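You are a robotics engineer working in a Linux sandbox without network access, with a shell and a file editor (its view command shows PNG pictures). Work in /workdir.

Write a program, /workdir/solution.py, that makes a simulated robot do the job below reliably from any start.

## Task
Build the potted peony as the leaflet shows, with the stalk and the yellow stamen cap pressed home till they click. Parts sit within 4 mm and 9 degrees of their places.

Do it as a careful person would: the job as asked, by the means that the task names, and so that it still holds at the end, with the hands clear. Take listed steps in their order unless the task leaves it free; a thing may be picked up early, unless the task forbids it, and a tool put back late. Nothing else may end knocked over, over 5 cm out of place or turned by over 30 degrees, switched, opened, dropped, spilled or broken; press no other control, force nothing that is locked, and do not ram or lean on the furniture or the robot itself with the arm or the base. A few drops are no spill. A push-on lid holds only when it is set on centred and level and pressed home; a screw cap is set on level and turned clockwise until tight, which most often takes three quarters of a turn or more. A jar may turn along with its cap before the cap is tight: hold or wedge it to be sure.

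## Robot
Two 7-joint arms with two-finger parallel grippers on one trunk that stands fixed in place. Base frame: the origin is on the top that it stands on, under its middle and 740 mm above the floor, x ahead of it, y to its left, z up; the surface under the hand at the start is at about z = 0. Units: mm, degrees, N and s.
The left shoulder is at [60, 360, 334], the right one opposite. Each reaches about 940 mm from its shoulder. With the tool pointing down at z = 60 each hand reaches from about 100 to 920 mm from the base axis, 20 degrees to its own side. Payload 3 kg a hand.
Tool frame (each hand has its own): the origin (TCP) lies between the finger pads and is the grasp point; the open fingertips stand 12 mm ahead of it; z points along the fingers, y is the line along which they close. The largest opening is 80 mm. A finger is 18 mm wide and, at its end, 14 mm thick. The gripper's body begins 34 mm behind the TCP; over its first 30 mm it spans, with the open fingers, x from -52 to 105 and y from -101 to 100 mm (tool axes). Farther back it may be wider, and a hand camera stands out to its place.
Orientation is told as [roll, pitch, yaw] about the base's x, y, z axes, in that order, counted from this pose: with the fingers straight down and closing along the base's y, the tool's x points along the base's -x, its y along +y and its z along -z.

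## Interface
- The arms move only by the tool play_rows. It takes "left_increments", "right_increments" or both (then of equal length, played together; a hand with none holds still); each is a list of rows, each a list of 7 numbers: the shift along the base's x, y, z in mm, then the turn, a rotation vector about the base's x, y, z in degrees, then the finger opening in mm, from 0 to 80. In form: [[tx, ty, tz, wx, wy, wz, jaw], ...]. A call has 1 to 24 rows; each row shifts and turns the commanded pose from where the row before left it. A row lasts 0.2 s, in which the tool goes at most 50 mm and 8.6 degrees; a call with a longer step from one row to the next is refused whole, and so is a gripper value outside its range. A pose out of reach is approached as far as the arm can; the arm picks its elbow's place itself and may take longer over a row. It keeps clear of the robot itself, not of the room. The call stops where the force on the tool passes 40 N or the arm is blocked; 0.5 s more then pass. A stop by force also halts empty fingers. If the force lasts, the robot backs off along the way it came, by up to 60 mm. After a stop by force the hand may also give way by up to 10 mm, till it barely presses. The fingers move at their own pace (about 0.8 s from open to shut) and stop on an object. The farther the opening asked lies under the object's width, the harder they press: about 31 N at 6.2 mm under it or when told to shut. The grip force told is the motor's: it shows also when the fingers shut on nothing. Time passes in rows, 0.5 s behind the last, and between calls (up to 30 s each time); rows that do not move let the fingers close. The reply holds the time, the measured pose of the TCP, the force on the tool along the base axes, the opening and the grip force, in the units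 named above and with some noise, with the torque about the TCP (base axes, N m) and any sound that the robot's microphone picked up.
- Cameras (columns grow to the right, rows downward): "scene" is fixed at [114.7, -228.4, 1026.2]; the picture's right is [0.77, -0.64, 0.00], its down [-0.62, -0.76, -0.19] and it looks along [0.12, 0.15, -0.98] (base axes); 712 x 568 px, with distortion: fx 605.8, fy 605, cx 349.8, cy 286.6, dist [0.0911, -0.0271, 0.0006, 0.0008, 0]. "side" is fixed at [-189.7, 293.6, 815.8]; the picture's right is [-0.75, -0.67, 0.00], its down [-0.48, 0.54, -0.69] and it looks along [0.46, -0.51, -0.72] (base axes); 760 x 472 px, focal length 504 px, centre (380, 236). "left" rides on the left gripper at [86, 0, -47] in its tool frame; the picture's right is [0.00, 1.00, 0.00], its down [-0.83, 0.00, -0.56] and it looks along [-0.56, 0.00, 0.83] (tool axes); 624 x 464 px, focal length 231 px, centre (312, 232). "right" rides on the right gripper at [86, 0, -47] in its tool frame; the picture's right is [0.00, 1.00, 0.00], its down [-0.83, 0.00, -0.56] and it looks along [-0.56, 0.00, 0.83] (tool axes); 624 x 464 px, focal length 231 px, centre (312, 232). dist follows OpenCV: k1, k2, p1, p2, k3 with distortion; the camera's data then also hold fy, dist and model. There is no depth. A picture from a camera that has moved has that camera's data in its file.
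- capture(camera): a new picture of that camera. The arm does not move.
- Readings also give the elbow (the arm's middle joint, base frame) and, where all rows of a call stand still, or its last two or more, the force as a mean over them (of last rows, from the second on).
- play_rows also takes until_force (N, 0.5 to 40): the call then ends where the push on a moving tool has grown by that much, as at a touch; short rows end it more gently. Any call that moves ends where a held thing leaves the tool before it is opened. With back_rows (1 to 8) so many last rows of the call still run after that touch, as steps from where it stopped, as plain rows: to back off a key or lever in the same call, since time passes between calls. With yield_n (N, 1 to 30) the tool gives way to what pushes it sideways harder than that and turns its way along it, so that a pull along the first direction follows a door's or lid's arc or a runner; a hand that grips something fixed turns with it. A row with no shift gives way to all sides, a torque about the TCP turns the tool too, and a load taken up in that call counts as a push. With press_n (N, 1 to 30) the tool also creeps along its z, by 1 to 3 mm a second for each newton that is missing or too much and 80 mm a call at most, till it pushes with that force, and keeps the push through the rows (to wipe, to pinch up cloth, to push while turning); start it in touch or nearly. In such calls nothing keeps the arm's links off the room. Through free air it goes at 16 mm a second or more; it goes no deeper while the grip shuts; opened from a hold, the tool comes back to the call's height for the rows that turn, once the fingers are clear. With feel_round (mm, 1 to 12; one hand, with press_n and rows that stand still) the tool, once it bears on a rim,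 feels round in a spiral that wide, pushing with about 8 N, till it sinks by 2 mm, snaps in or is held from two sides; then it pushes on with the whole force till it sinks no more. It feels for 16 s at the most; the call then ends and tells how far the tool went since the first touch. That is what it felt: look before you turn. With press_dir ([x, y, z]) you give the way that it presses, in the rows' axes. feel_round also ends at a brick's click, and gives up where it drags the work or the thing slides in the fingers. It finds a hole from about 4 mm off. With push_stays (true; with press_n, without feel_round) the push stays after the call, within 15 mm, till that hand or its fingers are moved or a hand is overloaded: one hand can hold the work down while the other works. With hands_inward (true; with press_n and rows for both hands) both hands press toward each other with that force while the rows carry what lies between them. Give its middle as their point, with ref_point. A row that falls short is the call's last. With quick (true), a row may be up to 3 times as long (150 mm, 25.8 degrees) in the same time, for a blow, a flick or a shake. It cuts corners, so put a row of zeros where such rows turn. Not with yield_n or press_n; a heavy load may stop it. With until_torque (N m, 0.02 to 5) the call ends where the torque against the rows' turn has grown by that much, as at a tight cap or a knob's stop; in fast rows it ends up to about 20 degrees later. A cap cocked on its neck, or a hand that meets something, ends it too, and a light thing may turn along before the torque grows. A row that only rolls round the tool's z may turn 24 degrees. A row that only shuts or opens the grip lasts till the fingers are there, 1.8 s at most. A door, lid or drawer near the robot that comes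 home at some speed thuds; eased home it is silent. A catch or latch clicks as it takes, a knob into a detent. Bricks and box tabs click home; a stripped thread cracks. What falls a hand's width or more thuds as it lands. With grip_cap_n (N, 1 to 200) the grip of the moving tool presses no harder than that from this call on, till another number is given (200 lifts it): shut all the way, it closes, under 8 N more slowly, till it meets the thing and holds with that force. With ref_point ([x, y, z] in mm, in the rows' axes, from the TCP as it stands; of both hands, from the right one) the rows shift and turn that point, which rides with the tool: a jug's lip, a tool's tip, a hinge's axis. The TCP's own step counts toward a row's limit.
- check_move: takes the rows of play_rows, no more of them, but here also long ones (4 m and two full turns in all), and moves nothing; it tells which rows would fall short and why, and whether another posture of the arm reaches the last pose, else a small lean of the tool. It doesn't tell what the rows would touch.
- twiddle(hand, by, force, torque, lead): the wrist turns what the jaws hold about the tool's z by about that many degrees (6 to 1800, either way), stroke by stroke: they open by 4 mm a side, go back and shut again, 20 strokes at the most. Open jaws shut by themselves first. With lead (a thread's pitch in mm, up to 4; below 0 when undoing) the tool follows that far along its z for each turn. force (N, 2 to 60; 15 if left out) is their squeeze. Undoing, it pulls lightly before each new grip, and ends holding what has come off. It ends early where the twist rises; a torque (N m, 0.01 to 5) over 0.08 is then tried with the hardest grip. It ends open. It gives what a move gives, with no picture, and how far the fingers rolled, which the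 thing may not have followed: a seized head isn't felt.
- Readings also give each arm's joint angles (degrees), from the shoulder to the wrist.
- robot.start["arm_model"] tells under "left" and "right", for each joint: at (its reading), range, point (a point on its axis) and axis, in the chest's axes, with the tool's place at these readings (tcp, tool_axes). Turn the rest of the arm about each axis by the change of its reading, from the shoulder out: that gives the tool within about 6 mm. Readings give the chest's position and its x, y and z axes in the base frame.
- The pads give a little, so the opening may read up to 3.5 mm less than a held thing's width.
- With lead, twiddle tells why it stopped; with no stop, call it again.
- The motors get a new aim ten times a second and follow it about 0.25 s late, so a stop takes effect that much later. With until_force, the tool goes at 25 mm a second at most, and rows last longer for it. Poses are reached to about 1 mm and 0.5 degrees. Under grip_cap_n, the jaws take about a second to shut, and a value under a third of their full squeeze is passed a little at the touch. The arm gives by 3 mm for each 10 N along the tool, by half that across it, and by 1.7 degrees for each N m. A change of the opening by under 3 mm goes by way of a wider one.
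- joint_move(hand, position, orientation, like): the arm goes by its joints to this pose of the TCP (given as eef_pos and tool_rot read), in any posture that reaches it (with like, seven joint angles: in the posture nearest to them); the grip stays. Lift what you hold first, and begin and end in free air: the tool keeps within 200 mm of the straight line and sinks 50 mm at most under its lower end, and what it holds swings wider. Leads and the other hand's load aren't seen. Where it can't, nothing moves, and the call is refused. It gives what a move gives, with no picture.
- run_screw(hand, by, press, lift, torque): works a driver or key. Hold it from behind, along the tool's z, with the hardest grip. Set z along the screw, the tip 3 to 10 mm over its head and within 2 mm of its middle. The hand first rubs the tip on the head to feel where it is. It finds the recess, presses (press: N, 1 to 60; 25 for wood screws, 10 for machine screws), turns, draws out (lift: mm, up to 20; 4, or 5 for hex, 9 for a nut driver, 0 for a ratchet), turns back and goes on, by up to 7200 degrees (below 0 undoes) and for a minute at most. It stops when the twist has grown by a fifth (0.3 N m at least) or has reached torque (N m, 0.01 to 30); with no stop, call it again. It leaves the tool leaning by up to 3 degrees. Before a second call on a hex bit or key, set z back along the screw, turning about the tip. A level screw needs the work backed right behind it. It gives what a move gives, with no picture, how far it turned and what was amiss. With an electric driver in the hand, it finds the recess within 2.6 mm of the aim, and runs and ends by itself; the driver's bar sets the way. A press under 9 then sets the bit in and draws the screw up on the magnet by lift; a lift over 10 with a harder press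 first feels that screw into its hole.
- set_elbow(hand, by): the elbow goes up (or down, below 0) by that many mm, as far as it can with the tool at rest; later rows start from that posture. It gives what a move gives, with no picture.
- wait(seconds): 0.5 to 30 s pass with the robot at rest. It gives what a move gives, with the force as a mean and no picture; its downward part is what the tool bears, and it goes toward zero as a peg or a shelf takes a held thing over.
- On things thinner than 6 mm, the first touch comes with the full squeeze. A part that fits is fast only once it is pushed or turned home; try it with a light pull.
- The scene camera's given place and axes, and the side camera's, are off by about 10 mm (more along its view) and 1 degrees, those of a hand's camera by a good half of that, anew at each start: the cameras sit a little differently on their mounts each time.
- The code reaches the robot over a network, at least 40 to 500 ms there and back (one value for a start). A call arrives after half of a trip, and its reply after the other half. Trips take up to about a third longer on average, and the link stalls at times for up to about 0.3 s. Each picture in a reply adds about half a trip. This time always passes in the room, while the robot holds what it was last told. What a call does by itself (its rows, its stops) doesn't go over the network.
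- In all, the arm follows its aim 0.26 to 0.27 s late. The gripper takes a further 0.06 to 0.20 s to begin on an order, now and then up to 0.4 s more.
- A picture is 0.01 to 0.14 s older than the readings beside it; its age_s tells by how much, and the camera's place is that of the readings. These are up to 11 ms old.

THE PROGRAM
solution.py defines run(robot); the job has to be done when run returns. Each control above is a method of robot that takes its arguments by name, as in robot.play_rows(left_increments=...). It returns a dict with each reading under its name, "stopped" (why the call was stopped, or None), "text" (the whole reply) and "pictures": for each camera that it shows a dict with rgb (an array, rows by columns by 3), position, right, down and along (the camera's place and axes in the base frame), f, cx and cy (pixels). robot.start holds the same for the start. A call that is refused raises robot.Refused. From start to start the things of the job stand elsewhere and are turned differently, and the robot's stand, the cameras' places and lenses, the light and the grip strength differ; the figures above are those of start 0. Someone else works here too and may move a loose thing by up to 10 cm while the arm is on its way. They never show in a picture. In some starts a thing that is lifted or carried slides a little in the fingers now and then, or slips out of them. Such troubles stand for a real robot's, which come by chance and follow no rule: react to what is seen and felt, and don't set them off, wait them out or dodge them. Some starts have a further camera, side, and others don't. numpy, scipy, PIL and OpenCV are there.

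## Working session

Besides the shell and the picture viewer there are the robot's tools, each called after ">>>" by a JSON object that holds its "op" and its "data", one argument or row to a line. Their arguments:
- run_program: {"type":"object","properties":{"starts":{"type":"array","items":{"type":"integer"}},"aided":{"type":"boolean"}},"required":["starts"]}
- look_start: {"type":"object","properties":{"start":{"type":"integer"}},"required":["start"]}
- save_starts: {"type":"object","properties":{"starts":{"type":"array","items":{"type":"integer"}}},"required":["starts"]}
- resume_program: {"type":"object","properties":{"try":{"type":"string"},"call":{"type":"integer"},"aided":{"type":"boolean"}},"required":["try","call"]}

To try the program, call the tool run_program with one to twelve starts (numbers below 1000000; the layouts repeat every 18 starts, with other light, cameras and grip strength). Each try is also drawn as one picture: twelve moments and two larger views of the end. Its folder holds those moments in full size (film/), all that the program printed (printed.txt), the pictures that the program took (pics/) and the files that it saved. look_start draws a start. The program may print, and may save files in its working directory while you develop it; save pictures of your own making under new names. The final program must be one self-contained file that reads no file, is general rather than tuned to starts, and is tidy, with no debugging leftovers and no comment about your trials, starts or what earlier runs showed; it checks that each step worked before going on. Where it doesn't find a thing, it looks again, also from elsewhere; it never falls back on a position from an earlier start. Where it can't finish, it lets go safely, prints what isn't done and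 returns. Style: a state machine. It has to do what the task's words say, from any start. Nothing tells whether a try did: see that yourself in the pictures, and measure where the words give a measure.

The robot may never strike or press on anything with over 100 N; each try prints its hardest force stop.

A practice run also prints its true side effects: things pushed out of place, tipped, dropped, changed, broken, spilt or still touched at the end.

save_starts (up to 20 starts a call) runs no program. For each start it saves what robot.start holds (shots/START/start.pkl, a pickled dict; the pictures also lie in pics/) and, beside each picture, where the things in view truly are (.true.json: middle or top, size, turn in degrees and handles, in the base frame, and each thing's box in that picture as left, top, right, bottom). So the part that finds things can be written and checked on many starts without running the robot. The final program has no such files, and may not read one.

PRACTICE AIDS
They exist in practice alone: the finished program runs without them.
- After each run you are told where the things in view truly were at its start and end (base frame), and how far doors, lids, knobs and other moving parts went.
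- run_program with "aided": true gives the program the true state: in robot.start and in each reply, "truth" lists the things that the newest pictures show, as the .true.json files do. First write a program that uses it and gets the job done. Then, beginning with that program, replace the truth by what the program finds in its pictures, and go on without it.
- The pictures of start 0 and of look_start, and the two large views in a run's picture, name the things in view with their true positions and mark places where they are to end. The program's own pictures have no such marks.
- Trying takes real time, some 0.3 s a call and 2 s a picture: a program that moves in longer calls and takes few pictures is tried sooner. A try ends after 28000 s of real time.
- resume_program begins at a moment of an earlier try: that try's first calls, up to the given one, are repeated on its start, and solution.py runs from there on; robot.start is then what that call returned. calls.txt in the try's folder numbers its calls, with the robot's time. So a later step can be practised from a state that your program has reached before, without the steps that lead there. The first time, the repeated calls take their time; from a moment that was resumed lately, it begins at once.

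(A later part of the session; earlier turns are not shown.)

```bash
cd /workdir && cat src/60_builder.py
```

```text
# ---------------------------------------------------------------------------------------------------- the job

HOVER = 62
APPROACH = 50
NEAR = 27
LIFT = 58
DEPTHS = (35, 25, 18, 13, 9.5, 7, 5)
PRESS = 14.0
HARD_PRESS = 25.0
TRIES = 10


def mouth_height(kind):
    """How high over the pot's bottom the part's foot meets what it goes into or onto."""
    return SOCKET_MOUTH if kind is STALK else TIP_HEIGHT


def threading(cost, name, frame, grip, depth):
    """The way from over the plant to where the part is threaded so deep, and on to where the hand is drawn back."""
    mouth = mouth_height(PARTS[name])
    over, threaded = [frame @ pose((mouth + height) * Z) @ grip.held for height in (HOVER, -depth)]
    return Option(cost, [over, threaded], grip.opening, [threaded @ pose(-APPROACH * Z)])


def threading_depths(name):
    room = mouth_height(PARTS[name]) - seat_height(name)
    deepest = SLEEVE.length / 2 + 1 if PARTS[name] is SLEEVE else room
    return [room] if name == "stalk" else [depth for depth in DEPTHS if depth <= deepest]


def meetings(hand, grip):
    """Ways for the hand to hold a part out in the air, with its top turned to the other hand."""
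    options = []
    for x, z, swerve, rise, spin in itertools.product((400, 450, 500), (400, 450), (-20, 0, 20), (0, 25), range(0, 360, 30)):
        place = with_axis(pose((x, 0, z)), heading(-SIDE[hand] * (90 + swerve), rise)) @ turn(Z, float(spin))
        cost = abs(x - 450) / 10 + (z - 400) / 10 + abs(swerve) / 5
        options.append(Option(cost, [place @ grip.held @ pose(-APPROACH * Z), place @ grip.held], grip.opening))
    return options


def share_in_sight(eye, points, blockers):
    rays = points - eye
    return np.mean(free_ranges(eye, unit(rays), blockers) > np.linalg.norm(rays, axis=1))


class Builder:
    """The state machine: each state is a method that returns the next one, or raises a Setback."""

    def __init__(self, robot):
        self.arms = Arms(robot)
        self.todo = list(PARTS)
        self.early = []
        self.mat = None
        self.casts = {}
        self.places = {}
        self.hand = HANDS[0]
        self.grip = None
        self.putting_back = None
        self.released = False
        self.presses = 0
        self.setbacks = 0

    def run(self):
        state = self.get_bearings
        while state:
            try:
                dbg_state(self, state)  #DBG
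                state = state()
            except Setback as setback:
                print(f"{self.name if self.todo else 'At the end'}: {setback}")
                state = self.recover

    # what is known

    @property
    def name(self):
        """The part in work: one that is dealt with early, else the leaflet's next."""
        return (self.early + self.todo)[0]

    @property
    def kind(self):
        return PARTS[self.name]

    @property
    def plant(self):
        return self.places["pot"]

    @property
    def built(self):
        return [name for name in PARTS if name not in self.todo]

    def remember(self, name, place, slop=0.0):
        self.places[name], self.arms.things[name] = place, PARTS[name].solids(place, slop)

    def forget(self, name):
        self.places.pop(name, None)
        self.arms.things.pop(name, None)

    def move_plant(self, found, height):
        """Shifts the plant so that its axis, at this height, lies where that of the found pose does."""
        shift = apply(found, height * Z) - apply(self.plant, height * Z)
        for name in self.built:
            self.remember(name, shifted(self.places[name], shift))

    def take_stock(self, pictures, names):
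        """Finds these loose parts anew in the pictures, the large ones first; the part in work is a twin's last."""
        for name in names:
            self.forget(name)
        maps = {}
        for name in sorted(names, key=lambda n: (n != "pot", -PARTS[n].radius - PARTS[n].length / 8, n == self.name)):
            kind = PARTS[name]
            height = 68 if kind is POT else 10 if kind is STALK else 28 if kind.colour in ("pale", "pink") else 18
            if height not in maps:
                screens = [moved_balls(self.places[n], PARTS[n].spheres()) + [0, 0, 0, 3]
                           for n in {"pot", *self.built} if n in self.places]
                maps[height] = colour_maps(pictures, self.casts, height, np.concatenate([np.zeros((0, 4))] + screens))
            taken = furniture(self.mat) + robot_stand() + [cylinder(self.mat @ pose(HOLDER), 28, 0, 100)]
            taken += [s for n, p in self.places.items() for s in PARTS[n].solids(p, 8)]
            place = spot(kind, maps[height], taken)
            if kind is STALK and place is None:
                self.remember(name, self.mat @ pose(HOLDER + MAT_TOP * Z), 12)
            elif kind is STALK:
                self.remember(name, on_its_side(kind, place[:3, 3] + 6 * Z, azimuth_of(place[:3, 0])), 7)
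            elif place is not None:
                self.remember(name, place, 7)

    def holds_part(self):
        return self.grip is not None and self.grip.fits(self.arms.opening(self.hand))

    def check_hold(self):
        if not self.holds_part():
            raise Setback(f"it is not in the fingers, which read {self.arms.opening(self.hand)} mm")

    def hold(self, grip):
        self.grip = grip
        self.arms.load[self.hand] = moved_balls(inverse(grip.held), self.kind.spheres())

    def let_go(self):
        self.arms.set_jaws(self.hand, self.grip.opening)
        self.arms.load[self.hand], self.grip = np.zeros((0, 4)), None

    def hands_from(self, first):
        """Both hands, one after the other, each with the other one parked; after some setbacks, the other way round."""
        for hand in (first, OTHER[first])[::1 if self.setbacks % 6 < 3 else -1]:
            self.arms.park(OTHER[hand])
            yield hand

    # looking

    def look_round(self, hands, views):
        pictures = []
        for hand in hands:
            self.arms.park(OTHER[hand])
            for options in survey_views(hand, self.mat, views):
                ranked = self.arms.ranked(hand, options)
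                if ranked:
                    pictures.append(self.arms.look(hand, ranked))
        return pictures

    def look_twice(self, hand, centre, eyes, target):
        """Two pictures of the target, from eyes that lie well apart as seen from the centre."""
        first = self.arms.look(hand, self.arms.ranked(hand, views_from(eyes, target)))
        return [first, self.arms.look(hand, self.arms.ranked(hand, views_from(apart_from(first, centre, eyes), target)))]

    def free_eyes(self, frame, elevations, ignore):
        solids = Solids(self.arms.solids(ignore))
        return [(cost, eye) for cost, eye in eyes_round(frame, elevations) if line_is_free(eye, frame[:3, 3], solids)]

    def look_closely(self, hand, frame, elevations, ignore):
        return self.look_twice(hand, frame[:3, 3], self.free_eyes(frame, elevations, ignore), frame[:3, 3])

    def look_along(self, place):
        """A picture that looks onto one end of a lying part as squarely as there is room for."""
        centre = self.kind.middle(place)
        eyes = [(cost + 150 * max(0, 0.8 - abs(unit(eye - centre) @ place[:3, 2])), eye)
                for cost, eye in self.free_eyes(pose(centre), (28, 36, 44, 55), [self.name])]
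        return self.arms.look(self.hand, self.arms.ranked(self.hand, views_from(eyes, centre)))

    def in_hand(self, pictures):
        """The pose of the held part, which may have slid or swung in the fingers, or None."""
        shape, tool, from_tool = self.held_shape(), self.arms.tool(self.hand), inverse(self.grip.held)
        pivot, gripped = shape.core.points[0, 2], tool @ from_tool
        swing = min(12, 900 / (np.linalg.norm(apply(from_tool, pivot * Z)) + 1))
        for steps in np.arange(-3, 4), np.r_[-7:-3, 4:8]:
            swung = tool @ turn(Y, swing * steps) @ from_tool
            found = shape.fit(pictures, np.concatenate([turned_about(p, pivot, leanings(12, 12)) for p in swung]), (12, 12, 12))
            if found is None:
                continue
            if self.kind in (SLEEVE, CAP) and angle_between(found[:3, 2], gripped[:3, 2]) < 8:
                # So short a part shows its axis less well than the fingers set it.
                middle = pose(self.kind.length / 2 * Z)
                return refine(shape.whole, pictures, with_axis(found @ middle, gripped[:3, 2]) @ inverse(middle), 0.3)
            return found
        return None

    # ways to take and to put

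    def taking(self, place, grip, tool, far):
        """The way to the tool pose for the grip, from the far pose; an upright stalk is drawn up out of its hole."""
        onward = [shifted(tool, LIFT * place[:3, 2])] if self.kind is STALK and not lies(place) else []
        return Option(grip.cost + angle_between(tool[:3, 2], -Z) / 4, [far, tool @ pose(-NEAR * Z), tool],
                      grip.opening, onward, grip)

    def takings(self, hand, place, grips=None, enough=10):
        """Ways for the hand to take the part from this place, with these grips or with any."""
        solids, body, options = Solids(self.arms.solids([self.name])), moved_balls(place, self.kind.spheres()), []
        for grip in grips_at(self.kind, place) if grips is None else grips:
            tool = place @ grip.taken
            option = self.taking(place, grip, tool, tool @ pose(-APPROACH * Z))
            if option.onward or solids.clearances(body[:, :3] - APPROACH * tool[:3, 2], body[:, 3]) > 0:
                options.append(option)
        return self.arms.ranked(hand, options, [self.name], enough)

    def cramped_takings(self, hand, place):
        """Ways to take the part where there is little room: with the grips varied a bit, and a bend in the way in."""
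        planner, solids, random = Planner(self.arms, hand), Solids(self.arms.solids([self.name])), self.arms.random
        grips, middle, tried = grips_at(self.kind, place), pose(self.kind.middle(place)), []
        count = 4000 // len(grips) + 1
        for grip in grips:
            spins, leans = turn(Z, random.uniform(-8, 8, count)), turn(Y, random.uniform(-4, 4, count))
            tools, hand_at = middle @ spins @ inverse(middle) @ place @ grip.taken @ leans, hand_balls(grip.opening)
            rooms = np.minimum(*[planner.hand_gaps(tools @ pose(-back * Z), np.r_[hand_at, WRIST_BALLS], solids)
                                 for back in (0, NEAR)])
            tried += [(rooms[k], replace(grip, held=grip.held @ leans[k]), tools[k])
                      for k in np.argsort(-rooms)[:3] if rooms[k] > SNUG]
        options = []
        for _, grip, tool in sorted(tried, key=lambda t: t[1].cost - 5 * min(t[0], 6))[:80]:
            load = moved_balls(inverse(grip.held), self.kind.spheres())
            fars = random.permutation(planner.bends(tool @ pose(-NEAR * Z), grip.opening, load, solids))
            options += [self.taking(place, grip, tool, far) for far in fars[:5]]
        return self.arms.ranked(hand, options, [self.name])

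    def good_takings(self, hand, place, grips=None):
        """The best few ways to take the part in which it can also be threaded."""
        if self.early or overturned(place):
            return []
        good = (option for option in self.takings(hand, place, grips, 16) if self.threadings(hand, option.detail, 1))
        return list(itertools.islice(good, 3))

    def righting_takings(self, hand, place):
        """Ways to take a part that lies, or stands on its head, in which it can be put down more upright."""
        grips = [grip for grip in grips_at(self.kind, place) if tilt_of(place) > 60
                 and any(tilt_of(attitude) < tilt_of(place) - 45 for _, attitude in attitudes(self.kind, grip))]
        return self.takings(hand, place, grips, 4)

    def stays_in_reach(self, places):
        """Whether the part could be taken from each of these places when the plant has grown up to it."""
        if np.linalg.norm(self.kind.middle(places[0]) - self.plant[:3, 3]) > 200 + self.kind.radius:
            return True
        for hand in HANDS:
            self.arms.park(hand)
        things = self.arms.things
        self.arms.things = things | {name: [cylinder(self.plant, PARTS[name].radius + 4, seat_height(name),
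                                                     seat_height(name) + max(PARTS[name].length, 30))]
                                     for name in self.todo[:self.todo.index(self.name)]}
        in_reach = all(any(len(self.takings(hand, place, enough=2)) == 2 for hand in HANDS) for place in places)
        self.arms.things = things
        return in_reach

    def spins(self):
        """How the part may be turned on the plant: the small spray's leaves go between those of the large one."""
        if self.kind is not SMALL_SPRAY:
            return np.arange(0, 360, 15.0)
        return azimuth_of((inverse(self.plant) @ self.places["large leaf spray"])[:3, 0]) + np.array([60, 180, 300])

    def held_shape(self):
        return STALK_FOOT if self.kind is STALK else self.kind.shape

    def threadings(self, hand, grip, enough=10):
        """Ways to thread the part that leave it in sight from the other hand's side."""
        azimuths = np.arange(0, 360, 15)
        core, holder = self.held_shape().core.points, moved_balls(grip.held, hand_balls(grip.width))
        eyes = core.mean(0) + 125 * heading(azimuths, self.kind.sight[1])
        roomy = (cdist(eyes, holder[:, :3]) - holder[:, 3]).min(1) > 45
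        sight = np.array([share_in_sight(eye, core, holder) for eye in eyes]) * roomy
        options = []
        for spin in self.spins():
            frame = self.plant @ turn(Z, spin)
            facing = np.maximum(0, heading(azimuths + azimuth_of(frame[:3, 0])) @ (-SIDE[hand] * Y)) ** 2
            for k, depth in enumerate(threading_depths(self.name)):
                options.append(threading(8 * k - 40 * facing @ sight / facing.sum(), self.name, frame, grip, depth))
        return self.arms.ranked(hand, options, enough=enough)

    def free_spots(self):
        """Places on the mat or the table that have room for the part, each with a cost, the best first."""
        radius = self.kind.radius
        spots = np.stack(np.meshgrid(np.arange(-245, 130, 25), np.arange(-450, 451, 25), [0]), -1).reshape(-1, 3)
        beyond = (np.abs(spots[:, :2]) - MAT_HALF).max(1)
        spots = apply(self.mat, spots + np.outer(beyond < 0, MAT_TOP * Z))
        others = robot_stand() + self.arms.room[2:] + [s for shape in self.arms.things.values() for s in shape]
        room = Solids(others).clearances(spots[:, None] + 20 * Z, radius + 60.0) + 60
        shade = np.maximum(0, 180 + radius - np.linalg.norm(spots - self.plant[:3, 3], axis=1))
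        costs = np.linalg.norm(spots - [360, 140 * SIDE[self.hand], 0], axis=1) / 12 + (shade - room) / 2
        from_shoulders = cdist(spots[:, :2], [arm.shoulder[:2] for arm in self.arms.kinematics.values()]).min(1)
< truncated lines 295-400 >
...setbacks < TRIES / 2 else self.next_part

    def level_pot(self):
        """Pushes a pot that leans on the mat's edge onto the mat or off it, with the fingers low on its wall."""
        arms, pot = self.arms, self.plant
        overhang = np.clip(MAT_TOP / np.tan(np.radians(tilt_of(pot))), 25, 66)
        others, options = [s for name, shape in arms.things.items() if name != "pot" for s in shape], []
        for (turned, push), swerve in itertools.product([(180, overhang - 8), (0, 74 - overhang)], (0, 20, -20, 40, -40)):
            frame = pose((*pot[:2, 3], MAT_TOP + 22)) @ turn(Z, azimuth_of(pot[:3, 2]) + turned + swerve)
            way = push / np.cos(np.radians(swerve))
            room = Solids(others + robot_stand()).clearances(apply(frame, [way * X]), 50.0)
            for lean, roll in itertools.product((18, 25, 35), (0.0, 90.0, 180.0, 270.0)):
                opening, reach = (0.0, 51) if roll % 180 else (30.0, 43)
                slant = turn(Y, -float(lean)) @ pose(rotation=DOWN) @ turn(Z, roll) @ pose(-FINGERTIP * Z)
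                start, end = [frame @ pose(x * X) @ slant for x in (-35 - reach, way - reach)]
                cost = way / 3 - room / 2 + abs(swerve) / 3 - turned / 4 + reach
                options += [Option(cost, [start, end], opening, detail=apply(frame, way * X))] * int(room > 0)
        for self.hand in self.hands_from(self.hand):
            if ranked := arms.ranked(self.hand, options, ["pot"]):
                arms.set_jaws(self.hand, max(option.opening for option in ranked))
                option = arms.travel(self.hand, ranked)
                arms.set_jaws(self.hand, option.opening)
                *arms.way_out[self.hand], end = option.path
                arms.slide(self.hand, end, 4, until_force=PRESS)
                dbg("  pushed", difference(end, arms.tool(self.hand))[0], arms.reply[self.hand + "_force"])  #DBG
                self.remember("pot", pose(option.detail - 26 * Z), 10)
                arms.draw_back(self.hand)
                self.setbacks += 1
                return self.find
        raise Setback("there is no room to push it level")

    def look_ahead(self):
        """Has a part looked at now if the plant, by the time that the part is wanted, may keep the hands from it."""
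        if self.name not in self.places:
            return self.next_part
        kind, place = self.kind, self.places[self.name]
        middle = kind.middle(place) * [1, 1, 0] + MAT_TOP * Z
        guesses = [pose(middle, place[:3, :3])]
        guesses += [on_its_side(kind, middle + kind.radius * Z, azimuth) for azimuth in (0, 60, 120)] * kind.rolls
        return self.next_part if self.stays_in_reach(guesses) else self.find

    def pick(self):
        """Takes the part with a grip in which it can be threaded or, failing that, moved to a better place."""
        arms, place, nearest = self.arms, self.places[self.name], self.hand
        for takings in self.good_takings, self.righting_takings, self.takings, self.cramped_takings:
            for self.hand in self.hands_from(nearest):
                try:
                    option = self.grasp(self.hand, takings(self.hand, place), place)
                except Refusal:
                    continue
                self.hold(option.detail)
                self.putting_back = Option(250, option.path, option.opening, option.path[-2::-1], place)
                arms.way_out[self.hand] = list(option.onward) or arms.way_out[self.hand]
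                arms.draw_back(self.hand)
                self.check_hold()
                return self.deliver
        raise Setback("neither hand can get at it")

    def deliver(self):
        """Decides where the held part goes."""
        if self.grip.by_the_foot and self.kind.underside:
            return self.hand_over
        stuck = self.setbacks % 5 == 4 and self.kind is not STALK
        return self.move_aside if self.early or self.grip.by_the_foot or stuck else self.carry

    def hand_over(self):
        """Holds an overturned part out to the other hand, which takes it from its top side."""
        arms, giver, taker, shape = self.arms, self.hand, OTHER[self.hand], self.kind.shape
        arms.park(taker)
        *arms.way_out[giver], held_out = arms.travel(giver, arms.ranked(giver, meetings(giver, self.grip))).path
        arms.slide(giver, held_out)
        self.check_hold()
        place = arms.tool(giver) @ inverse(self.grip.held)
        pictures = self.look_closely(taker, place @ pose(shape.core.points[0] * Z), (52, 63), [])
        place = shape.fit(pictures, turned_about(place, 0, leanings(24, 12)), (8, 8, 8))
        dbg_dump("meet", pictures=pictures, name=self.name, guess=arms.tool(giver) @ inverse(self.grip.held), found=place)  #DBG
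        if place is None:
            raise Setback("it is not to be made out in the hand")
        self.remember(self.name, place)
        arms.load[giver] = np.zeros((0, 4))
        try:
            grips = [replace(grip, taken=grip.held) for grip in self.kind.grips]
            option = self.grasp(taker, self.good_takings(taker, place, grips) or self.takings(taker, place, grips), place)
        finally:
            self.forget(self.name)
            self.hold(self.grip)
        self.let_go()
        self.hand, self.putting_back = taker, None
        self.hold(option.detail)
        arms.draw_back(giver)
        arms.draw_back(taker)
        self.check_hold()
        return self.deliver

    def move_aside(self):
        """Puts the part down so that it can be taken with a better grip."""
        self.arms.park(OTHER[self.hand])
        options = self.puttings()
        load, self.arms.load[self.hand] = self.arms.load[self.hand], np.zeros((0, 4))
        better = (o for o in options if not lies(o.detail) or self.righting_takings(self.hand, o.detail)
                  or self.good_takings(self.hand, o.detail))
        better = list(itertools.islice(better, 4))
        self.arms.load[self.hand] = load
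        self.put_down(better or options)
        self.setbacks += 1
        return self.next_part if self.early else self.find if self.setbacks < TRIES else self.finish

    def carry(self):
        """Brings the part over the plant."""
        arms = self.arms
        arms.park(OTHER[self.hand])
        options = self.threadings(self.hand, self.grip)
        if not options:
            return self.move_aside
        option = arms.travel(self.hand, options)
        arms.rest(self.hand)
        self.check_hold()
        arms.claim(self.hand, option.path + option.onward)
        return self.aim

    def aim(self):
        """The other hand measures the held part and what it is to meet, in the same two pictures."""
        arms, kind, shape, tool = self.arms, self.kind, self.held_shape(), self.arms.tool(self.hand)
        part = tool @ inverse(self.grip.held)
        core, mouth = apply(part, shape.core.points), apply(self.plant, mouth_height(kind) * Z)
        centre = apply(part, shape.core.points[0] * Z)
        holder, body = arms.spheres(self.hand, loaded=False), Solids(kind.solids(part, 2))
        eyes = [(cost + 40 * (1 - share), eye) for cost, eye in eyes_round(pose(centre), kind.sight)
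                if (share := share_in_sight(eye, core, holder)) > 0.35
                and line_is_free(eye, mouth, body) and share_in_sight(eye, mouth[None], holder)]
        pictures = self.look_twice(OTHER[self.hand], centre, eyes, (centre + mouth) / 2)
        self.check_hold()
        guide = POT.shape if kind is STALK else plain(stalk_tip(TIP_HEIGHT, min(TIP_HEIGHT - seat_height(self.name), 35)))
        plant = guide.fit(pictures, [self.plant], (15, 15, 3), 0.3)
        found = self.in_hand(pictures)
        dbg_aim(self, pictures, part, found, plant)  #DBG
        if plant is None:
            self.move_plant(seek_plant(pictures, self.plant, seat_height(self.name)), 0)
            raise Setback("the plant is not where it was seen")
        self.move_plant(plant, mouth_height(kind))
        if found is None:
            raise Setback("it is not to be made out in the hand")
        self.hold(replace(self.grip, held=inverse(found) @ arms.tool(self.hand)))
        return self.thread

    def thread(self):
        """Lines the part up, and lowers it gently as far as the hand has room."""
        arms, hand = self.arms, self.hand
        arms.claim(hand, None)
        level = with_axis(arms.tool(hand) @ inverse(self.grip.held), self.plant[:3, 2])
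        spin = azimuth_of((inverse(self.plant) @ level)[:3, 0])
        if self.kind is SMALL_SPRAY:
            spin = min(self.spins(), key=lambda s: angle_between(heading(s), heading(spin)))
        frame = self.plant @ turn(Z, spin)
        for depth in threading_depths(self.name):
            option = threading(0, self.name, frame, self.grip, depth)
            if arms.can_slide(hand, [arms.tool(hand), *option.path, *option.onward], self.grip.opening):
                break
        else:
            raise Setback("the hand has no room to thread it")
        over, threaded = option.path
        arms.slide(hand, over)
        arms.way_out[hand] = [over]
        arms.settle(hand, between(over, threaded, (HOVER - 6) / (HOVER + depth)))
        self.check_hold()
        home = mouth_height(self.kind) - seat_height(self.name)
        goal = shifted(threaded, -2 * frame[:3, 2]) if depth == home else threaded
        arms.clicked = False
        stopped = arms.slide(hand, goal, 2.5, until_force=TOUCH)
        reached = depth - difference(threaded, arms.tool(hand))[0] @ frame[:3, 2]
        dbg("  threaded", depth, reached, arms.reply[hand + "_force"], arms.opening(hand))  #DBG
        if self.kind in (STALK, CAP) and stopped and reached > 2.5 and not arms.clicked:
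            arms.slide(hand, goal, 2, until_force=PRESS)
        elif reached < min(depth, 10) - 2:
            raise Setback("it did not go on")
        self.check_hold()
        if self.kind is STALK and not arms.clicked:
            raise Setback("it did not click")
        arms.way_out[hand] = list(option.onward)
        self.remember(self.name, frame @ pose(seat_height(self.name) * Z))
        return self.release

    def release(self):
        self.released = True
        self.let_go()
        self.arms.rest(self.hand)
        self.arms.draw_back(self.hand)
        return self.check

    def check(self):
        """Makes sure that the part sits in its place on the plant."""
        kind, seat = self.kind, self.plant @ pose(seat_height(self.name) * Z)
        core = pose(kind.shape.core.points[0] * Z)
        pictures = self.look_closely(next(self.hands_from(OTHER[self.hand])), seat @ core, kind.sight, [self.name, "stalk"])
        found = kind.shape.fit(pictures, [seat], (12, 12, 4) if kind is STALK else (4, 4, 8))
        dbg_dump("check", pictures=pictures, name=self.name, guess=seat, found=found)  #DBG
        if found is None:
            raise Setback("it is not seen in its place")
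        dbg("  seat", apply(inverse(seat), found[:3, 3]), angle_between(found[:3, 2], seat[:3, 2]), azimuth_of(found[:3, 0]))  #DBG
        if kind is STALK:
            self.move_plant(found @ pose(-SOCKET_FLOOR * Z), TIP_HEIGHT)
            seat = self.plant @ pose(SOCKET_FLOOR * Z)
        self.remember(self.name, seat @ turn(Z, azimuth_of((inverse(seat) @ found)[:3, 0])))
        off, _ = difference(seat @ core, found @ core)
        stands_proud = kind is CAP and not (self.presses and self.arms.clicked and off[2] < 1.3)
        if (stands_proud or self.arms.popped) and self.presses < 3:
            return self.press_home
        if np.linalg.norm(off) > 4 or angle_between(found[:3, 2], seat[:3, 2]) > 9:
            raise Setback("it does not sit in its place")
        if kind is CAP and not self.arms.clicked:
            raise Setback("it did not click")
        return self.next_part

    def press_home(self):
        """Pushes with the shut fingers on the cap, or on a stalk that has come loose."""
        arms = self.arms
        top = FINGERTIP + (seat_height(self.name) + CAP.length if self.kind is CAP else TIP_HEIGHT)
        paths = [[self.plant @ turn(Z, spin) @ pose((top + height) * Z, DOWN) for height in (APPROACH, -10)]
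                 for spin in np.arange(0, 360, 30.0)]
        hand = self.hand = next(self.hands_from(self.hand))
        arms.set_jaws(hand, 0)
        options = arms.ranked(hand, [Option(0, path, 0) for path in paths], ["stalk", self.name, self.built[-1]])
        over, pressed = arms.travel(hand, options).path
        arms.way_out[hand] = [over]
        arms.settle(hand, between(over, pressed, 0.6))
        self.presses, arms.popped = self.presses + 1, False
        for force in PRESS, HARD_PRESS:
            arms.slide(hand, pressed, 2, until_force=force)
            dbg("  pressed", difference(pressed, arms.tool(hand))[0], arms.reply[hand + "_force"])  #DBG
        arms.draw_back(hand)
        return self.check

    def next_part(self):
        if (self.early or self.todo).pop(0) == "pot":
            self.early = self.todo[2:]
        self.released = False
        self.setbacks = self.presses = self.arms.whim = 0
        self.arms.self_room = dict.fromkeys(HANDS, SELF_ROOM)
        return self.look_ahead if self.early else self.find if self.todo else self.finish

    def recover(self):
        """Gets the hand clear and takes the step up again, with a growing liking for other ways to do it."""
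        self.setbacks += 1
        self.arms.whim = 5.0 * self.setbacks
        self.arms.claim(self.hand, None)
        if self.setbacks > TRIES + 3:
            return self.give_up
        if self.grip and not self.holds_part():
            self.let_go()
        for hand in HANDS:
            self.arms.draw_back(hand)
        if self.setbacks > TRIES or not self.todo:
            return self.finish
        if not self.casts:
            return self.get_bearings
        if self.released:
            return self.check if self.setbacks % 3 else self.survey
        if self.grip:
            return self.deliver
        return self.next_part if self.early and self.setbacks > 4 else self.find

    def finish(self):
        """Puts down what is still held, and draws both hands away."""
        if self.grip:
            self.put_down(self.puttings())
        for hand in HANDS:
            self.arms.park(hand)
        print("Not done: " + ", ".join(self.todo) if self.todo else "The peony is built.")
        return None

    def give_up(self):
        """With no way left to plan, lowers what is still held till it touches, and lets go of it there."""
        if self.grip:
            tool = self.arms.tool(self.hand)
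            self.arms.slide(self.hand, shifted(tool, -tool[2, 3] * Z), 4, until_force=TOUCH)
            self.let_go()
            self.arms.slide(self.hand, tool, 5, until_force=BUMP)
        print("Not done:", ", ".join(self.todo) or "drawing the hands back")
        return None


def run(robot):
    Builder(robot).run()
```

```bash
cd /workdir && sed -n 290,402p src/60_builder.py
```

```text
        others = robot_stand() + self.arms.room[2:] + [s for shape in self.arms.things.values() for s in shape]
        room = Solids(others).clearances(spots[:, None] + 20 * Z, radius + 60.0) + 60
        shade = np.maximum(0, 180 + radius - np.linalg.norm(spots - self.plant[:3, 3], axis=1))
        costs = np.linalg.norm(spots - [360, 140 * SIDE[self.hand], 0], axis=1) / 12 + (shade - room) / 2
        from_shoulders = cdist(spots[:, :2], [arm.shoulder[:2] for arm in self.arms.kinematics.values()]).min(1)
        fit = (room > 15) & (np.abs(beyond) > radius + 20) & (from_shoulders > 250) & (spots[:, 0] > 170)
        return [(costs[k] + 50, spots[k]) for k in np.argsort(costs) if fit[k]]

    def puttings(self):
        """Ways to put the held part down: upright if that can be done, or else where it was."""
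        options = [self.putting_back]
        for (cost, spot), spin, (extra, attitude) in itertools.product(
                self.free_spots()[:30], np.arange(0, 360, 30.0), attitudes(self.kind, self.grip)):
            place = pose(spot) @ turn(Z, spin) @ attitude
            tool = place @ self.grip.held
            options.append(Option(cost + extra, [shifted(tool, LIFT * Z), shifted(tool, 10 * Z), tool], self.grip.opening,
                                  [tool @ pose(-APPROACH * Z)], place))
        return self.arms.ranked(self.hand, list(filter(None, options)), enough=24)

    def put_down(self, options):
        arms, hand = self.arms, self.hand
        option = arms.travel(hand, options)
        far, near, down = option.path
        arms.way_out[hand] = [far]
        self.check_hold()
        arms.slide(hand, near)
        arms.slide(hand, down, 2, until_force=TOUCH)
        self.let_go()
        self.remember(self.name, option.detail, 7)
        arms.way_out[hand] = list(option.onward)
        arms.draw_back(hand)

    def grasp(self, hand, options, place):
        """Brings the fingers round the part in the first of these ways that works, and shuts them."""
        arms = self.arms
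        arms.set_jaws(hand, max((option.opening for option in options), default=arms.jaws[hand]))
        option = arms.travel(hand, options)
        arms.set_jaws(hand, option.opening)
        arms.rest(hand)
        shape = overturned(place) and self.kind.underside or self.kind.shape
        if not shape.still_at(arms.capture(hand), place):
            raise Setback("it has moved")
        far, near, taken = option.path
        arms.way_out[hand] = [far]
        arms.settle(hand, near)
        arms.way_out[hand] = [near, far]
        stopped = arms.slide(hand, taken, 5, until_force=TOUCH)
        if np.linalg.norm(difference(arms.tool(hand), taken)[0]) > 3:
            raise Setback(f"the fingers did not get round it: {stopped}")
        arms.shut(hand, option.detail)
        dbg("  shut", arms.opening(hand), option.detail.width, difference(taken, arms.tool(hand))[0], angle_between(taken[:3, 2], -Z))  #DBG
        if not option.detail.fits(arms.opening(hand)):
            arms.set_jaws(hand, option.opening)
            raise Setback("the fingers did not shut on it")
        self.forget(self.name)
        return option

    # states

    def get_bearings(self):
        """Finds the mat, calibrates the hand cameras on the table and the leaflet, and takes stock of the parts."""
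        arms = self.arms
        arms.room = unknown_room()
        pictures = [arms.look(hand, arms.ranked(hand, first_views(hand))) for hand in HANDS]
        self.mat = find_mat(pictures)
        arms.room = table_and_mat(self.mat) + furniture(self.mat) + unseen_parts(self.mat)
        pictures += self.look_round(HANDS, TABLE_VIEWS + LEAFLET_VIEWS)
        arms.mount_error = calibrate(pictures)
        for picture in pictures:
            picture.camera = picture.tool @ LENS @ arms.mount_error[picture.hand]
        self.mat = find_mat(pictures)
        arms.room = table_and_mat(self.mat) + furniture(self.mat)
        self.casts = {hand: mat_chroma([p for p in pictures if p.hand == hand], self.mat) for hand in HANDS}
        dbg_dump("survey", pictures=pictures, mat=self.mat)  #DBG
        self.take_stock(pictures, self.todo)
        return self.find

    def survey(self):
        """Looks over the whole table again for the parts that are still loose."""
        pictures = self.look_round(HANDS, TABLE_VIEWS)
        dbg_dump("resurvey", pictures=pictures, mat=self.mat, places=self.places, todo=self.todo)  #DBG
        self.take_stock(pictures, self.todo)
        if self.name in self.places:
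            self.released = False
            return self.find
        if self.kind is POT:
            raise Setback("it is nowhere to be seen")
        return self.next_part if self.early else self.check

    def find(self):
        """Measures from close by how the next part lies."""
        if self.name not in self.places:
            return self.survey
        place, kind = self.places[self.name], self.kind
        self.hand = next(self.hands_from(HANDS[bool(place[1, 3] < 0)]))
        height = 12 if lies(place) else kind.shape.core.points[0, 2] + MAT_TOP / 2
        pictures = self.look_closely(self.hand, pose((*kind.middle(place)[:2], height)), (52, 63), [self.name])
        found = locate(kind, pictures, place)
        if found is not None and kind is CAP:
            found = way_round(pictures + [self.look_along(found)] if lies(found) else pictures, found)
        dbg_dump("find", pictures=pictures, name=self.name, guess=place, found=found)  #DBG
        if found is None:
            self.take_stock(pictures, [self.name])
            if self.setbacks % 2:
                self.forget(self.name)
            raise Setback("it is not where it was seen")
        self.remember(self.name, at_rest(kind, found))
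        if kind is not POT:
            can_wait = self.early and (overturned(found) or self.stays_in_reach([self.places[self.name]]))
            return self.next_part if can_wait else self.pick
        return self.level_pot if tilt_of(found) > LEVEL and self.setbacks < TRIES / 2 else self.next_part

    def level_pot(self):
```

```bash
cd /workdir && cat src/40_motion.py
```

```text
# ---------------------------------------------------------------------------------------------------- the room

MAT_HALF = np.array([145, 280])
MAT_TOP = 8
HOLDER = np.array([115, -250, 0])
PEGS = [(5, 85, 0), (85, 70, 0)]


def robot_stand():
    base = pose()
    return [cylinder(base, 54, 0, 47), Solid(pose(35 * Z), (30, 30, 35), 12), cylinder(base, 36, 0, 90),
            box(base, (-90, -30, 80), (73, 30, 113)), box(base, (-90, -37, 80), (0, 37, 137)), cylinder(base, 24, 0, 1200)]


def walls(mat):
    """The walls and the shelf, and the room behind the robot, which it does not see."""
    return [box(mat, (375, -FAR, 0), (FAR, FAR, FAR)), box(mat, (-FAR, -FAR, 0), (FAR, -635, FAR)),
            box(mat, (170, -FAR, 680), (FAR, FAR, FAR)), box(pose(), (-FAR, -FAR, 0), (-300, FAR, FAR))]


def leaflet_frame(mat):
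    return mat @ pose((158, 0, 0)) @ turn(Y, 29.5)


def furniture(mat):
    """What stands round the mat: walls and shelf, the leaflet on its stand, the basket and the folded shirts."""
    return walls(mat) + [box(leaflet_frame(mat), (0, -214, 0), (16, 214, 313)),
                         box(mat, (160, -214, 0), (375, 214, 9)), box(mat, (250, -175, 0), (375, 175, 160)),
                         box(mat, (300, -175, 0), (375, 175, 270)), Solid(mat @ pose((131, -480, 33)), (120, 120, 33), 15),
                         box(mat, (-15, 298, 0), (195, 540, 50))]


def table_and_mat(mat):
    return [box(pose(), (-FAR, -FAR, -FAR), (FAR, FAR, 0)), box(mat, (*(-MAT_HALF - 2), 0), (*(MAT_HALF + 2), MAT_TOP)),
            cylinder(mat @ pose(HOLDER), 19, 0, 38)] + [cylinder(mat @ pose(peg), 6, 0, 24) for peg in PEGS]


def unseen_parts(mat):
    """What to keep out of before the parts have been found."""
    return [box(mat, (-400, -500, 0), (300, 500, 100)), cylinder(mat @ pose(HOLDER), 40, 0, 235)]


def unknown_room():
    """What to keep out of before the mat has been seen."""
    base = pose()
    return [box(base, (-FAR, -FAR, -FAR), (FAR, FAR, 0)), box(base, (250, -FAR, 0), (FAR, FAR, 270)),
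            box(base, (690, -FAR, 0), (FAR, FAR, FAR)), box(base, (-FAR, -FAR, 0), (FAR, -540, FAR)),
            box(base, (485, -FAR, 680), (FAR, FAR, FAR))]


# ---------------------------------------------------------------------------------------------------- moving

ARM_ROOM = 10
TRAVEL_ROOM = 22
TIGHT_ROOM = 9
VIEW_ROOM = 20
SNUG = 0.5
SELF_ROOM = 18
TOUCH = 3.0
BUMP = 6.0
GENTLE_GRIP = 8.0
FULL_GRIP = 200.0
WIDE_OPEN = 80.0
OPEN_POSTURE = np.array([0, -30, 0, 120, 0, 80, 0.0])
BENDS = np.concatenate([reach * heading(np.arange(0, 360, 30), rise) for reach in (40, 75) for rise in (10, 40, 65)])


@dataclass
class Option:
    """A way to do something: the tool travels to the path's first pose, slides along it, and may go onward from there."""
    cost: float
    path: list
    opening: float = WIDE_OPEN
    onward: list = ()
    detail: object = None
    posture: np.ndarray = None


def along(path):
    """Poses on the straight lines through the path, after its first."""
    return [between(a, b, share) for a, b in zip(path, path[1:]) for share in (1 / 3, 2 / 3, 1)]


class Planner:
    """Collision checks and plans for one arm, while all else stays where it is."""

    def __init__(self, arms, hand):
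        self.arms, self.hand, self.arm, self.now = arms, hand, arms.kinematics[hand], arms.posture(hand)
        self.solids = Solids(arms.solids())
        self.other_arm = np.r_[arms.spheres(OTHER[hand]), arms.claimed[OTHER[hand]]] + [0, 0, 0, 6]

    def hand_gaps(self, tools, spheres, solids):
        """The least room that spheres on the tool have to the solids and the other arm, for each tool pose."""
        tools = np.asarray(tools)
        centres = spheres[:, :3] @ tools[:, :3, :3].transpose(0, 2, 1) + tools[:, None, :3, 3]
        return np.minimum(solids.clearances(centres, spheres[:, 3]),
                          sphere_clearances(self.other_arm, centres, spheres[:, 3]))

    def gaps(self, postures, on_tool, solids):
        """The least room that the arm has to the solids, the other arm and itself, for each posture."""
        centres, radii, links = self.arm.body(postures, on_tool)
        moving = links >= 2
        room = [solids.clearances(centres[:, moving], radii[moving] + ARM_ROOM * (links[moving] < 7)),
                sphere_clearances(self.other_arm, centres[:, moving], radii[moving])]
        for near, far, least in ((links <= 2, links >= 6, self.arms.self_room[self.hand]), (links <= 2, links == 5, 10),
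                                 (links == 5, links == 8, -12)):
            room.append(3 * (least_gaps(centres, radii, near, far) - least))
        return np.min(room, 0)

    def glide(self, posture, path, opening, solids):
        """The postures in which the bare hand slides along the path, or None where it cannot."""
        passed = self.arm.follow(posture, along(path))
        return passed if passed is not None and self.gaps(passed, hand_balls(opening), solids).min() >= SNUG else None

    def bends(self, near, opening, load, solids):
        """Poses with some room, from which the bare hand can slide to this one, and get back with its load."""
        tools = np.tile(near, (5, len(BENDS), 1, 1))
        tools[..., :3, 3] += np.multiply.outer([0.1, 0.25, 0.5, 0.75, 1], BENDS)
        gaps = np.minimum(self.hand_gaps(np.concatenate(tools), hand_balls(opening), self.solids),
                          self.hand_gaps(np.concatenate(tools), load, solids) + 4).reshape(5, -1)
        return tools[-1, (gaps.min(0) > SNUG) & (gaps[-1] > 10)]

    def posture_costs(self, postures):
        travel = np.abs(postures - self.now) @ JOINT_LEVERS / 160
        return travel + 1.5 * np.maximum(0, 18 - self.arm.slack(postures)) + np.abs(postures[:, 2]) / 10

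    def with_posture(self, option, solids):
        """The option with the best posture to start it in, or None."""
        loaded, bare = self.arms.on_tool(self.hand, option.opening), hand_balls(option.opening)
        goal, steps = option.path[-1], along([*option.path, *option.onward])
        room = self.hand_gaps(steps, bare, solids).min() if steps else PLENTY
        if room < SNUG or self.hand_gaps(option.path[:1], loaded, self.solids)[0] < (5 if steps else VIEW_ROOM):
            return None
        postures = self.arm.solutions(goal)
        if not len(postures):
            return None
        postures = postures[np.argsort(self.posture_costs(postures))[:60]]
        gaps = self.gaps(postures, bare, solids) if steps else self.gaps(postures, loaded, self.solids)
        costs = option.cost + self.posture_costs(postures) + 0.5 * np.maximum(0, 32 - gaps) + 3 * max(0, 6 - room)
        for k in [k for k in np.argsort(costs) if gaps[k] > (SNUG if steps else 12)][:15:3]:
            if not steps:
                return replace(option, cost=costs[k], posture=postures[k])
            back = self.glide(postures[k], option.path[::-1], option.opening, solids)
            if back is None or self.gaps(back[-1], loaded, self.solids)[0] < 4:
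                continue
            on = self.glide(postures[k], [goal, *option.onward], option.opening, solids) if option.onward else back
            if on is not None:
                cramped = max(0, 12 - self.arm.slack(np.r_[back, on]).min())
                return replace(option, cost=costs[k] + 1.5 * cramped, posture=back[-1])
        return None

    def feasible(self, options, solids):
        """The options that the arm can carry out, each with its posture, the likely ones first."""
        starts, goals = [np.reshape([o.path[k] for o in options], (-1, 4, 4)) for k in (0, -1)]
        likeness = (starts[:, :3, :3] * self.arms.tool(self.hand)[:3, :3]).sum((1, 2))
        order = np.argsort([o.cost for o in options] + np.degrees(np.arccos(np.clip(likeness / 2 - 0.5, -1, 1))) / 18)
        bulk = np.r_[PALM_BALLS, CAMERA_BALLS, WRIST_BALLS]
        for first in range(0, len(order), 40):
            batch = order[first:first + 40]
            free = (self.hand_gaps(starts[batch], bulk, self.solids) > 5) & (self.hand_gaps(goals[batch], bulk, solids) > 0)
            yield from filter(None, (self.with_posture(options[k], solids) for k in batch[free]))

    def way_into_the_open(self, posture, on_tool):
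        """Postures, each a small step on from the one before, that have more and more room."""
        way, room = [posture], self.gaps(posture, on_tool, self.solids)[0]
        for _ in range(10):
            steps = self.arms.random.normal(size=(60, 7)) * (8 + max(room, 0) / 2) / JOINT_LEVERS
            tried = np.clip(way[-1] + steps, self.arm.low + 4, self.arm.high - 4)
            gaps = self.gaps(tried, on_tool, self.solids)
            if gaps.max() > room:
                way, room = way + [tried[gaps.argmax()]], gaps.max()
            if room > PLENTY - 3:
                break
        return way

    def route(self, goal):
        """Postures that lead to the goal with straight joint moves: two trees grow from the ends till they meet."""
        on_tool, ends, random = self.arms.on_tool(self.hand), [self.now, goal], self.arms.random
        trail = self.arms.trail[self.hand][::-1]
        narrows = np.array(ends + trail)
        least = np.maximum(self.gaps(narrows, on_tool, self.solids) - 2, [-FAR] * 2 + [4] * len(trail))

        def farthest(start, target):
            """How far the straight way from the start to the target is free, as a share of it."""
            shares = np.linspace(0, 1, int(np.abs(target - start) @ JOINT_LEVERS / 24) + 2)
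            for first in range(1, len(shares), 24):
                passed = start + shares[first:first + 24, None] * (target - start)
                need = (least + 0.03 * np.abs(passed[:, None] - narrows) @ JOINT_LEVERS).min(1)
                tight = self.gaps(passed, on_tool, self.solids) < np.minimum(need, room)
                if tight.any():
                    return shares[first + tight.argmax() - 1]
            return 1

        def grow(tree, target, way=None):
            """Adds a branch toward the target to the tree, a list of ways from its root; tells whether it got there."""
            way = way or min(tree, key=lambda w: np.square((w[-1] - target) * JOINT_LEVERS).sum())
            share = farthest(way[-1], target)
            if share > 0:
                tree.append(way + [way[-1] + (share if share == 1 else 0.8 * share) * (target - way[-1])])
            return share == 1

        room = TRAVEL_ROOM
        if farthest(*ends) == 1:
            return [goal]
        trees = [[[end]] for end in ends]
        for tree, end in zip(trees, ends):
            for posture in self.way_into_the_open(end, on_tool)[1:]:
                grow(tree, posture)
        for count in range(220):
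            tree, other = trees[count % 2], trees[1 - count % 2]
            if count == 30:
                tree.append([self.now])
                all(grow(tree, posture, tree[-1]) for posture in trail)
            elif count == 70:
                room = TIGHT_ROOM
            if grow(other, tree[-1][-1]):
                way, route = trees[0][-1] + trees[1][-1][::-1], [self.now]
                while len(way) > 1:
                    way = way[next(k for k in range(len(way) - 1, 0, -1) if k == 1 or farthest(way[0], way[k]) == 1):]
                    route.append(way[0])
                return route[1:]
            about = other[random.integers(len(other))][-1] * 0.7 + 0.3 * random.choice([*ends, OPEN_POSTURE])
            spread = random.uniform(8, 35) * np.array([1, 1, 1, 1, 1.5, 1.2, 1.5])
            tried = np.clip(about + random.normal(size=(12, 7)) * spread, self.arm.low + 6, self.arm.high - 6)
            grow(other, tried[self.gaps(tried, on_tool, self.solids).argmax()])
        return None


class Arms:
    """Both arms: their readings, what stands round them, and their motion."""

    def __init__(self, robot):
        self.robot = robot
        self.reply = robot.start
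        self.kinematics = {hand: Kinematics(hand, robot.start) for hand in HANDS}
        self.jaws = dict.fromkeys(HANDS, WIDE_OPEN)
        self.mount_error = dict.fromkeys(HANDS, pose())
        self.load = dict.fromkeys(HANDS, np.zeros((0, 4)))
        self.claimed = dict.fromkeys(HANDS, np.zeros((0, 4)))
        self.trail = {hand: [] for hand in HANDS}
        self.self_room = dict.fromkeys(HANDS, SELF_ROOM)
        self.whim = 0.0
        self.room = unknown_room()
        self.things = {}
        self.way_out = {hand: [] for hand in HANDS}
        self.clicked = self.popped = False
        self.random = np.random.default_rng(0)

    # readings

    def posture(self, hand):
        return np.array(self.reply[hand + "_joint angles"], float)

    def tool(self, hand):
        return tool_pose(self.reply[hand + "_eef_pos"], self.reply[hand + "_tool_rot"])

    def opening(self, hand):
        return self.reply[hand + "_opening"]

    def note(self, reply):
        self.reply, heard = reply, str(reply.get("heard") or "")
        self.clicked |= "snap" in heard or "click" in heard
        self.popped |= "pop" in heard
        return reply["stopped"]

    def spheres(self, hand, loaded=True):
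        on_tool = self.on_tool(hand) if loaded else hand_balls(self.opening(hand))
        centres, radii, _ = self.kinematics[hand].body(self.posture(hand), on_tool)
        return np.c_[centres[0], radii]

    def claim(self, hand, path):
        """Keeps the other arm out of the room that this one will need along the path; None gives the room back."""
        passed = self.kinematics[hand].follow(self.posture(hand), along(path)) if path else None
        self.claimed[hand] = np.zeros((0, 4))
        if passed is not None:
            centres, radii, _ = self.kinematics[hand].body(passed[1::2], self.on_tool(hand))
            self.claimed[hand] = np.concatenate([np.c_[c, radii] for c in centres])

    def on_tool(self, hand, opening=None):
        """Spheres for the hand on its way: with its load, and with no gap between the fingers."""
        opening = self.opening(hand) if opening is None else opening
        gap = [balls((0, -opening / 3, z), (0, opening / 3, z), 3, 12) for z in (0, -20)]
        return np.concatenate([hand_balls(opening), self.load[hand]] + gap)

    def capture(self, hand):
        tool = self.tool(hand)
        fingers = moved_balls(tool, hand_balls(self.opening(hand))[-2 * len(FINGER_BALLS):])
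        blockers = np.r_[fingers, self.spheres(OTHER[hand], loaded=False)]
        picture = Picture(hand, self.robot.capture(camera=hand)["pictures"][hand], self.mount_error[hand], tool, blockers)
        dbg_picture(picture)  #DBG
        return picture

    # planning

    def solids(self, ignore=()):
        return robot_stand() + self.room + [s for name, shape in self.things.items() if name not in ignore for s in shape]

    def can_slide(self, hand, path, opening):
        return Planner(self, hand).glide(self.posture(hand), path, opening, Solids(self.solids())) is not None

    def ranked(self, hand, options, ignore=(), enough=10):
        """Some options that the arm can carry out, each with its posture, the best first.

        The things to ignore count at the first pose only, and so does the load.
        """
        options = [replace(o, cost=o.cost + self.whim * self.random.random()) for o in options]
        found = Planner(self, hand).feasible(options, Solids(self.solids(ignore)))
        return sorted(itertools.islice(found, enough), key=lambda o: o.cost)

    # motion

    def joint_move(self, hand, goal):
        """A straight joint move, in halves where the tool would swing wide or the robot finds it too long."""
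        start = self.posture(hand)
        way = self.kinematics[hand].frames(np.linspace(start, goal, 12))[:, -1, :3, 3]
        swing = np.linalg.norm(way - np.linspace(way[0], way[-1], 12), axis=1).max()
        if swing < 110 and min(way[0, 2], way[-1, 2]) - way[:, 2].min() < 25:
            try:
                return self.go_to_posture(hand, goal)
            except Refusal:
                if np.abs(goal - start) @ JOINT_LEVERS < 250:
                    self.beware_of(hand, goal)
                    raise
        self.joint_move(hand, (start + goal) / 2)
        self.joint_move(hand, goal)

    def beware_of(self, hand, posture):
        """Where the robot refuses a tightly folded posture, asks for more room between hand and shoulder than it has."""
        centres, radii, links = self.kinematics[hand].body(posture, hand_balls(self.opening(hand)))
        room = least_gaps(centres, radii, links <= 2, links >= 6)[0]
        dbg("  beware", hand, room)  #DBG
        if room < PLENTY:
            self.self_room[hand] = max(self.self_room[hand], room + 6)

    def go_to_posture(self, hand, goal):
        tool = self.kinematics[hand].tool(goal)
        _state["from"] = self.posture(hand)  #DBG
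        try:
            stopped = self.note(self.robot.joint_move(
                hand=hand, position=tool[:3, 3].tolist(), orientation=tool_angles(tool).tolist(), like=goal.tolist()))
        except self.robot.Refused as refusal:
            dbg_joints(hand, goal, self.posture(hand), True)  #DBG
            raise Refusal(str(refusal)) from refusal
        dbg_joints(hand, goal, self.posture(hand))  #DBG
        if stopped:
            raise Setback(f"the {hand} arm was stopped on its way: {stopped}")

    def travel(self, hand, options):
        """Takes an arm to the start of the first of the ranked options that it can get to."""
        cut_off = []
        for option in options:
            if len(cut_off) >= 4 or any(np.abs(option.posture - p) @ JOINT_LEVERS < 400 for p in cut_off):
                continue
            route = Planner(self, hand).route(option.posture)
            if route is None:
                dbg("no route")  #DBG
                cut_off.append(option.posture)
                continue
            try:
                for posture in route:
                    self.trail[hand].append(self.posture(hand))
                    self.joint_move(hand, posture)
            except Refusal:
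                cut_off.append(option.posture)
                continue
            return option
        if options: dbg("  options", len(options), hand)  #DBG
        raise Refusal("no free way for the arm")

    def rows(self, hand, steps, **limits):
        """Plays steps of shift and turn, with the jaws as last told; tells why they were stopped."""
        rows = [[*map(float, step), self.jaws[hand]] for step in steps]
        for first in range(0, len(rows), 24):
            if self.note(self.robot.play_rows(**{hand + "_increments": rows[first:first + 24]}, **limits)):
                break
        dbg_slid(self, hand)  #DBG
        return self.reply["stopped"]

    def slide(self, hand, goal, pace=15.0, **limits):
        """Moves the tool in a straight line, by so many mm a row."""
        shift, twist = difference(self.tool(hand), goal)
        count = int(max(np.linalg.norm(shift) / pace, np.linalg.norm(twist) / 5)) + 1
        dbg_slide(self, hand, goal)  #DBG
        return self.rows(hand, [np.r_[shift, twist] / count] * count, **limits)

    def settle(self, hand, goal):
        """Slides to the goal and takes out what is left of the distance."""
        for _ in range(3):
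            stopped = self.slide(hand, goal, 5, until_force=BUMP)
            if stopped:
                raise Setback(f"the {hand} hand was stopped: {stopped}")
            shift, twist = difference(self.tool(hand), goal)
            if np.linalg.norm(shift) < 0.45 and np.linalg.norm(twist) < 0.4:
                return
        if np.linalg.norm(shift) > 2:
            raise Setback(f"the {hand} hand fell short")

    def draw_back(self, hand):
        while self.way_out[hand]:
            if self.slide(hand, self.way_out[hand].pop(0), 10):
                raise Setback(f"the {hand} hand was stopped as it drew back")

    def rest(self, hand, count=1):
        return self.rows(hand, [np.zeros(6)] * count)

    def set_jaws(self, hand, opening):
        if opening != self.jaws[hand] or opening > self.opening(hand) + 2:
            self.jaws[hand] = float(opening)
            self.rest(hand)

    def shut(self, hand, grip):
        """Shuts the fingers; for a shallow grip gently, and with their tips pressed down as far as they go."""
        limits = dict(grip_cap_n=GENTLE_GRIP, press_n=TOUCH) if grip.shallow else dict(grip_cap_n=FULL_GRIP)
        rows = [[0.0] * 6 + [jaws] for jaws in [self.jaws[hand]] * 5 * grip.shallow + [0.0, 0.0]]
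        self.jaws[hand] = 0.0
        self.note(self.robot.play_rows(**{hand + "_increments": rows}, **limits))
        self.rest(hand)

    def go_home(self, hand):
        homes = [Option(k, [tool_pose((x, SIDE[hand] * y, z), (0, 0, 0))])
                 for k, (x, y, z) in enumerate([(360, 370, 400), (400, 330, 420), (420, 380, 380)])]
        if all(np.linalg.norm(self.tool(hand)[:3, 3] - home.path[0][:3, 3]) > 5 for home in homes):
            self.travel(hand, self.ranked(hand, homes))
        self.trail[hand].clear()
        if not len(self.load[hand]):
            self.set_jaws(hand, WIDE_OPEN)

    def park(self, hand):
        """Takes the arm out of the way; where the other one bars its way, that one goes first."""
        try:
            self.go_home(hand)
        except Refusal:
            self.go_home(OTHER[hand])
            self.go_home(hand)

    def look(self, hand, views):
        """Takes a picture from the first of the ranked views that the arm can get to."""
        self.travel(hand, views)
        self.rest(hand)
        return self.capture(hand)
```

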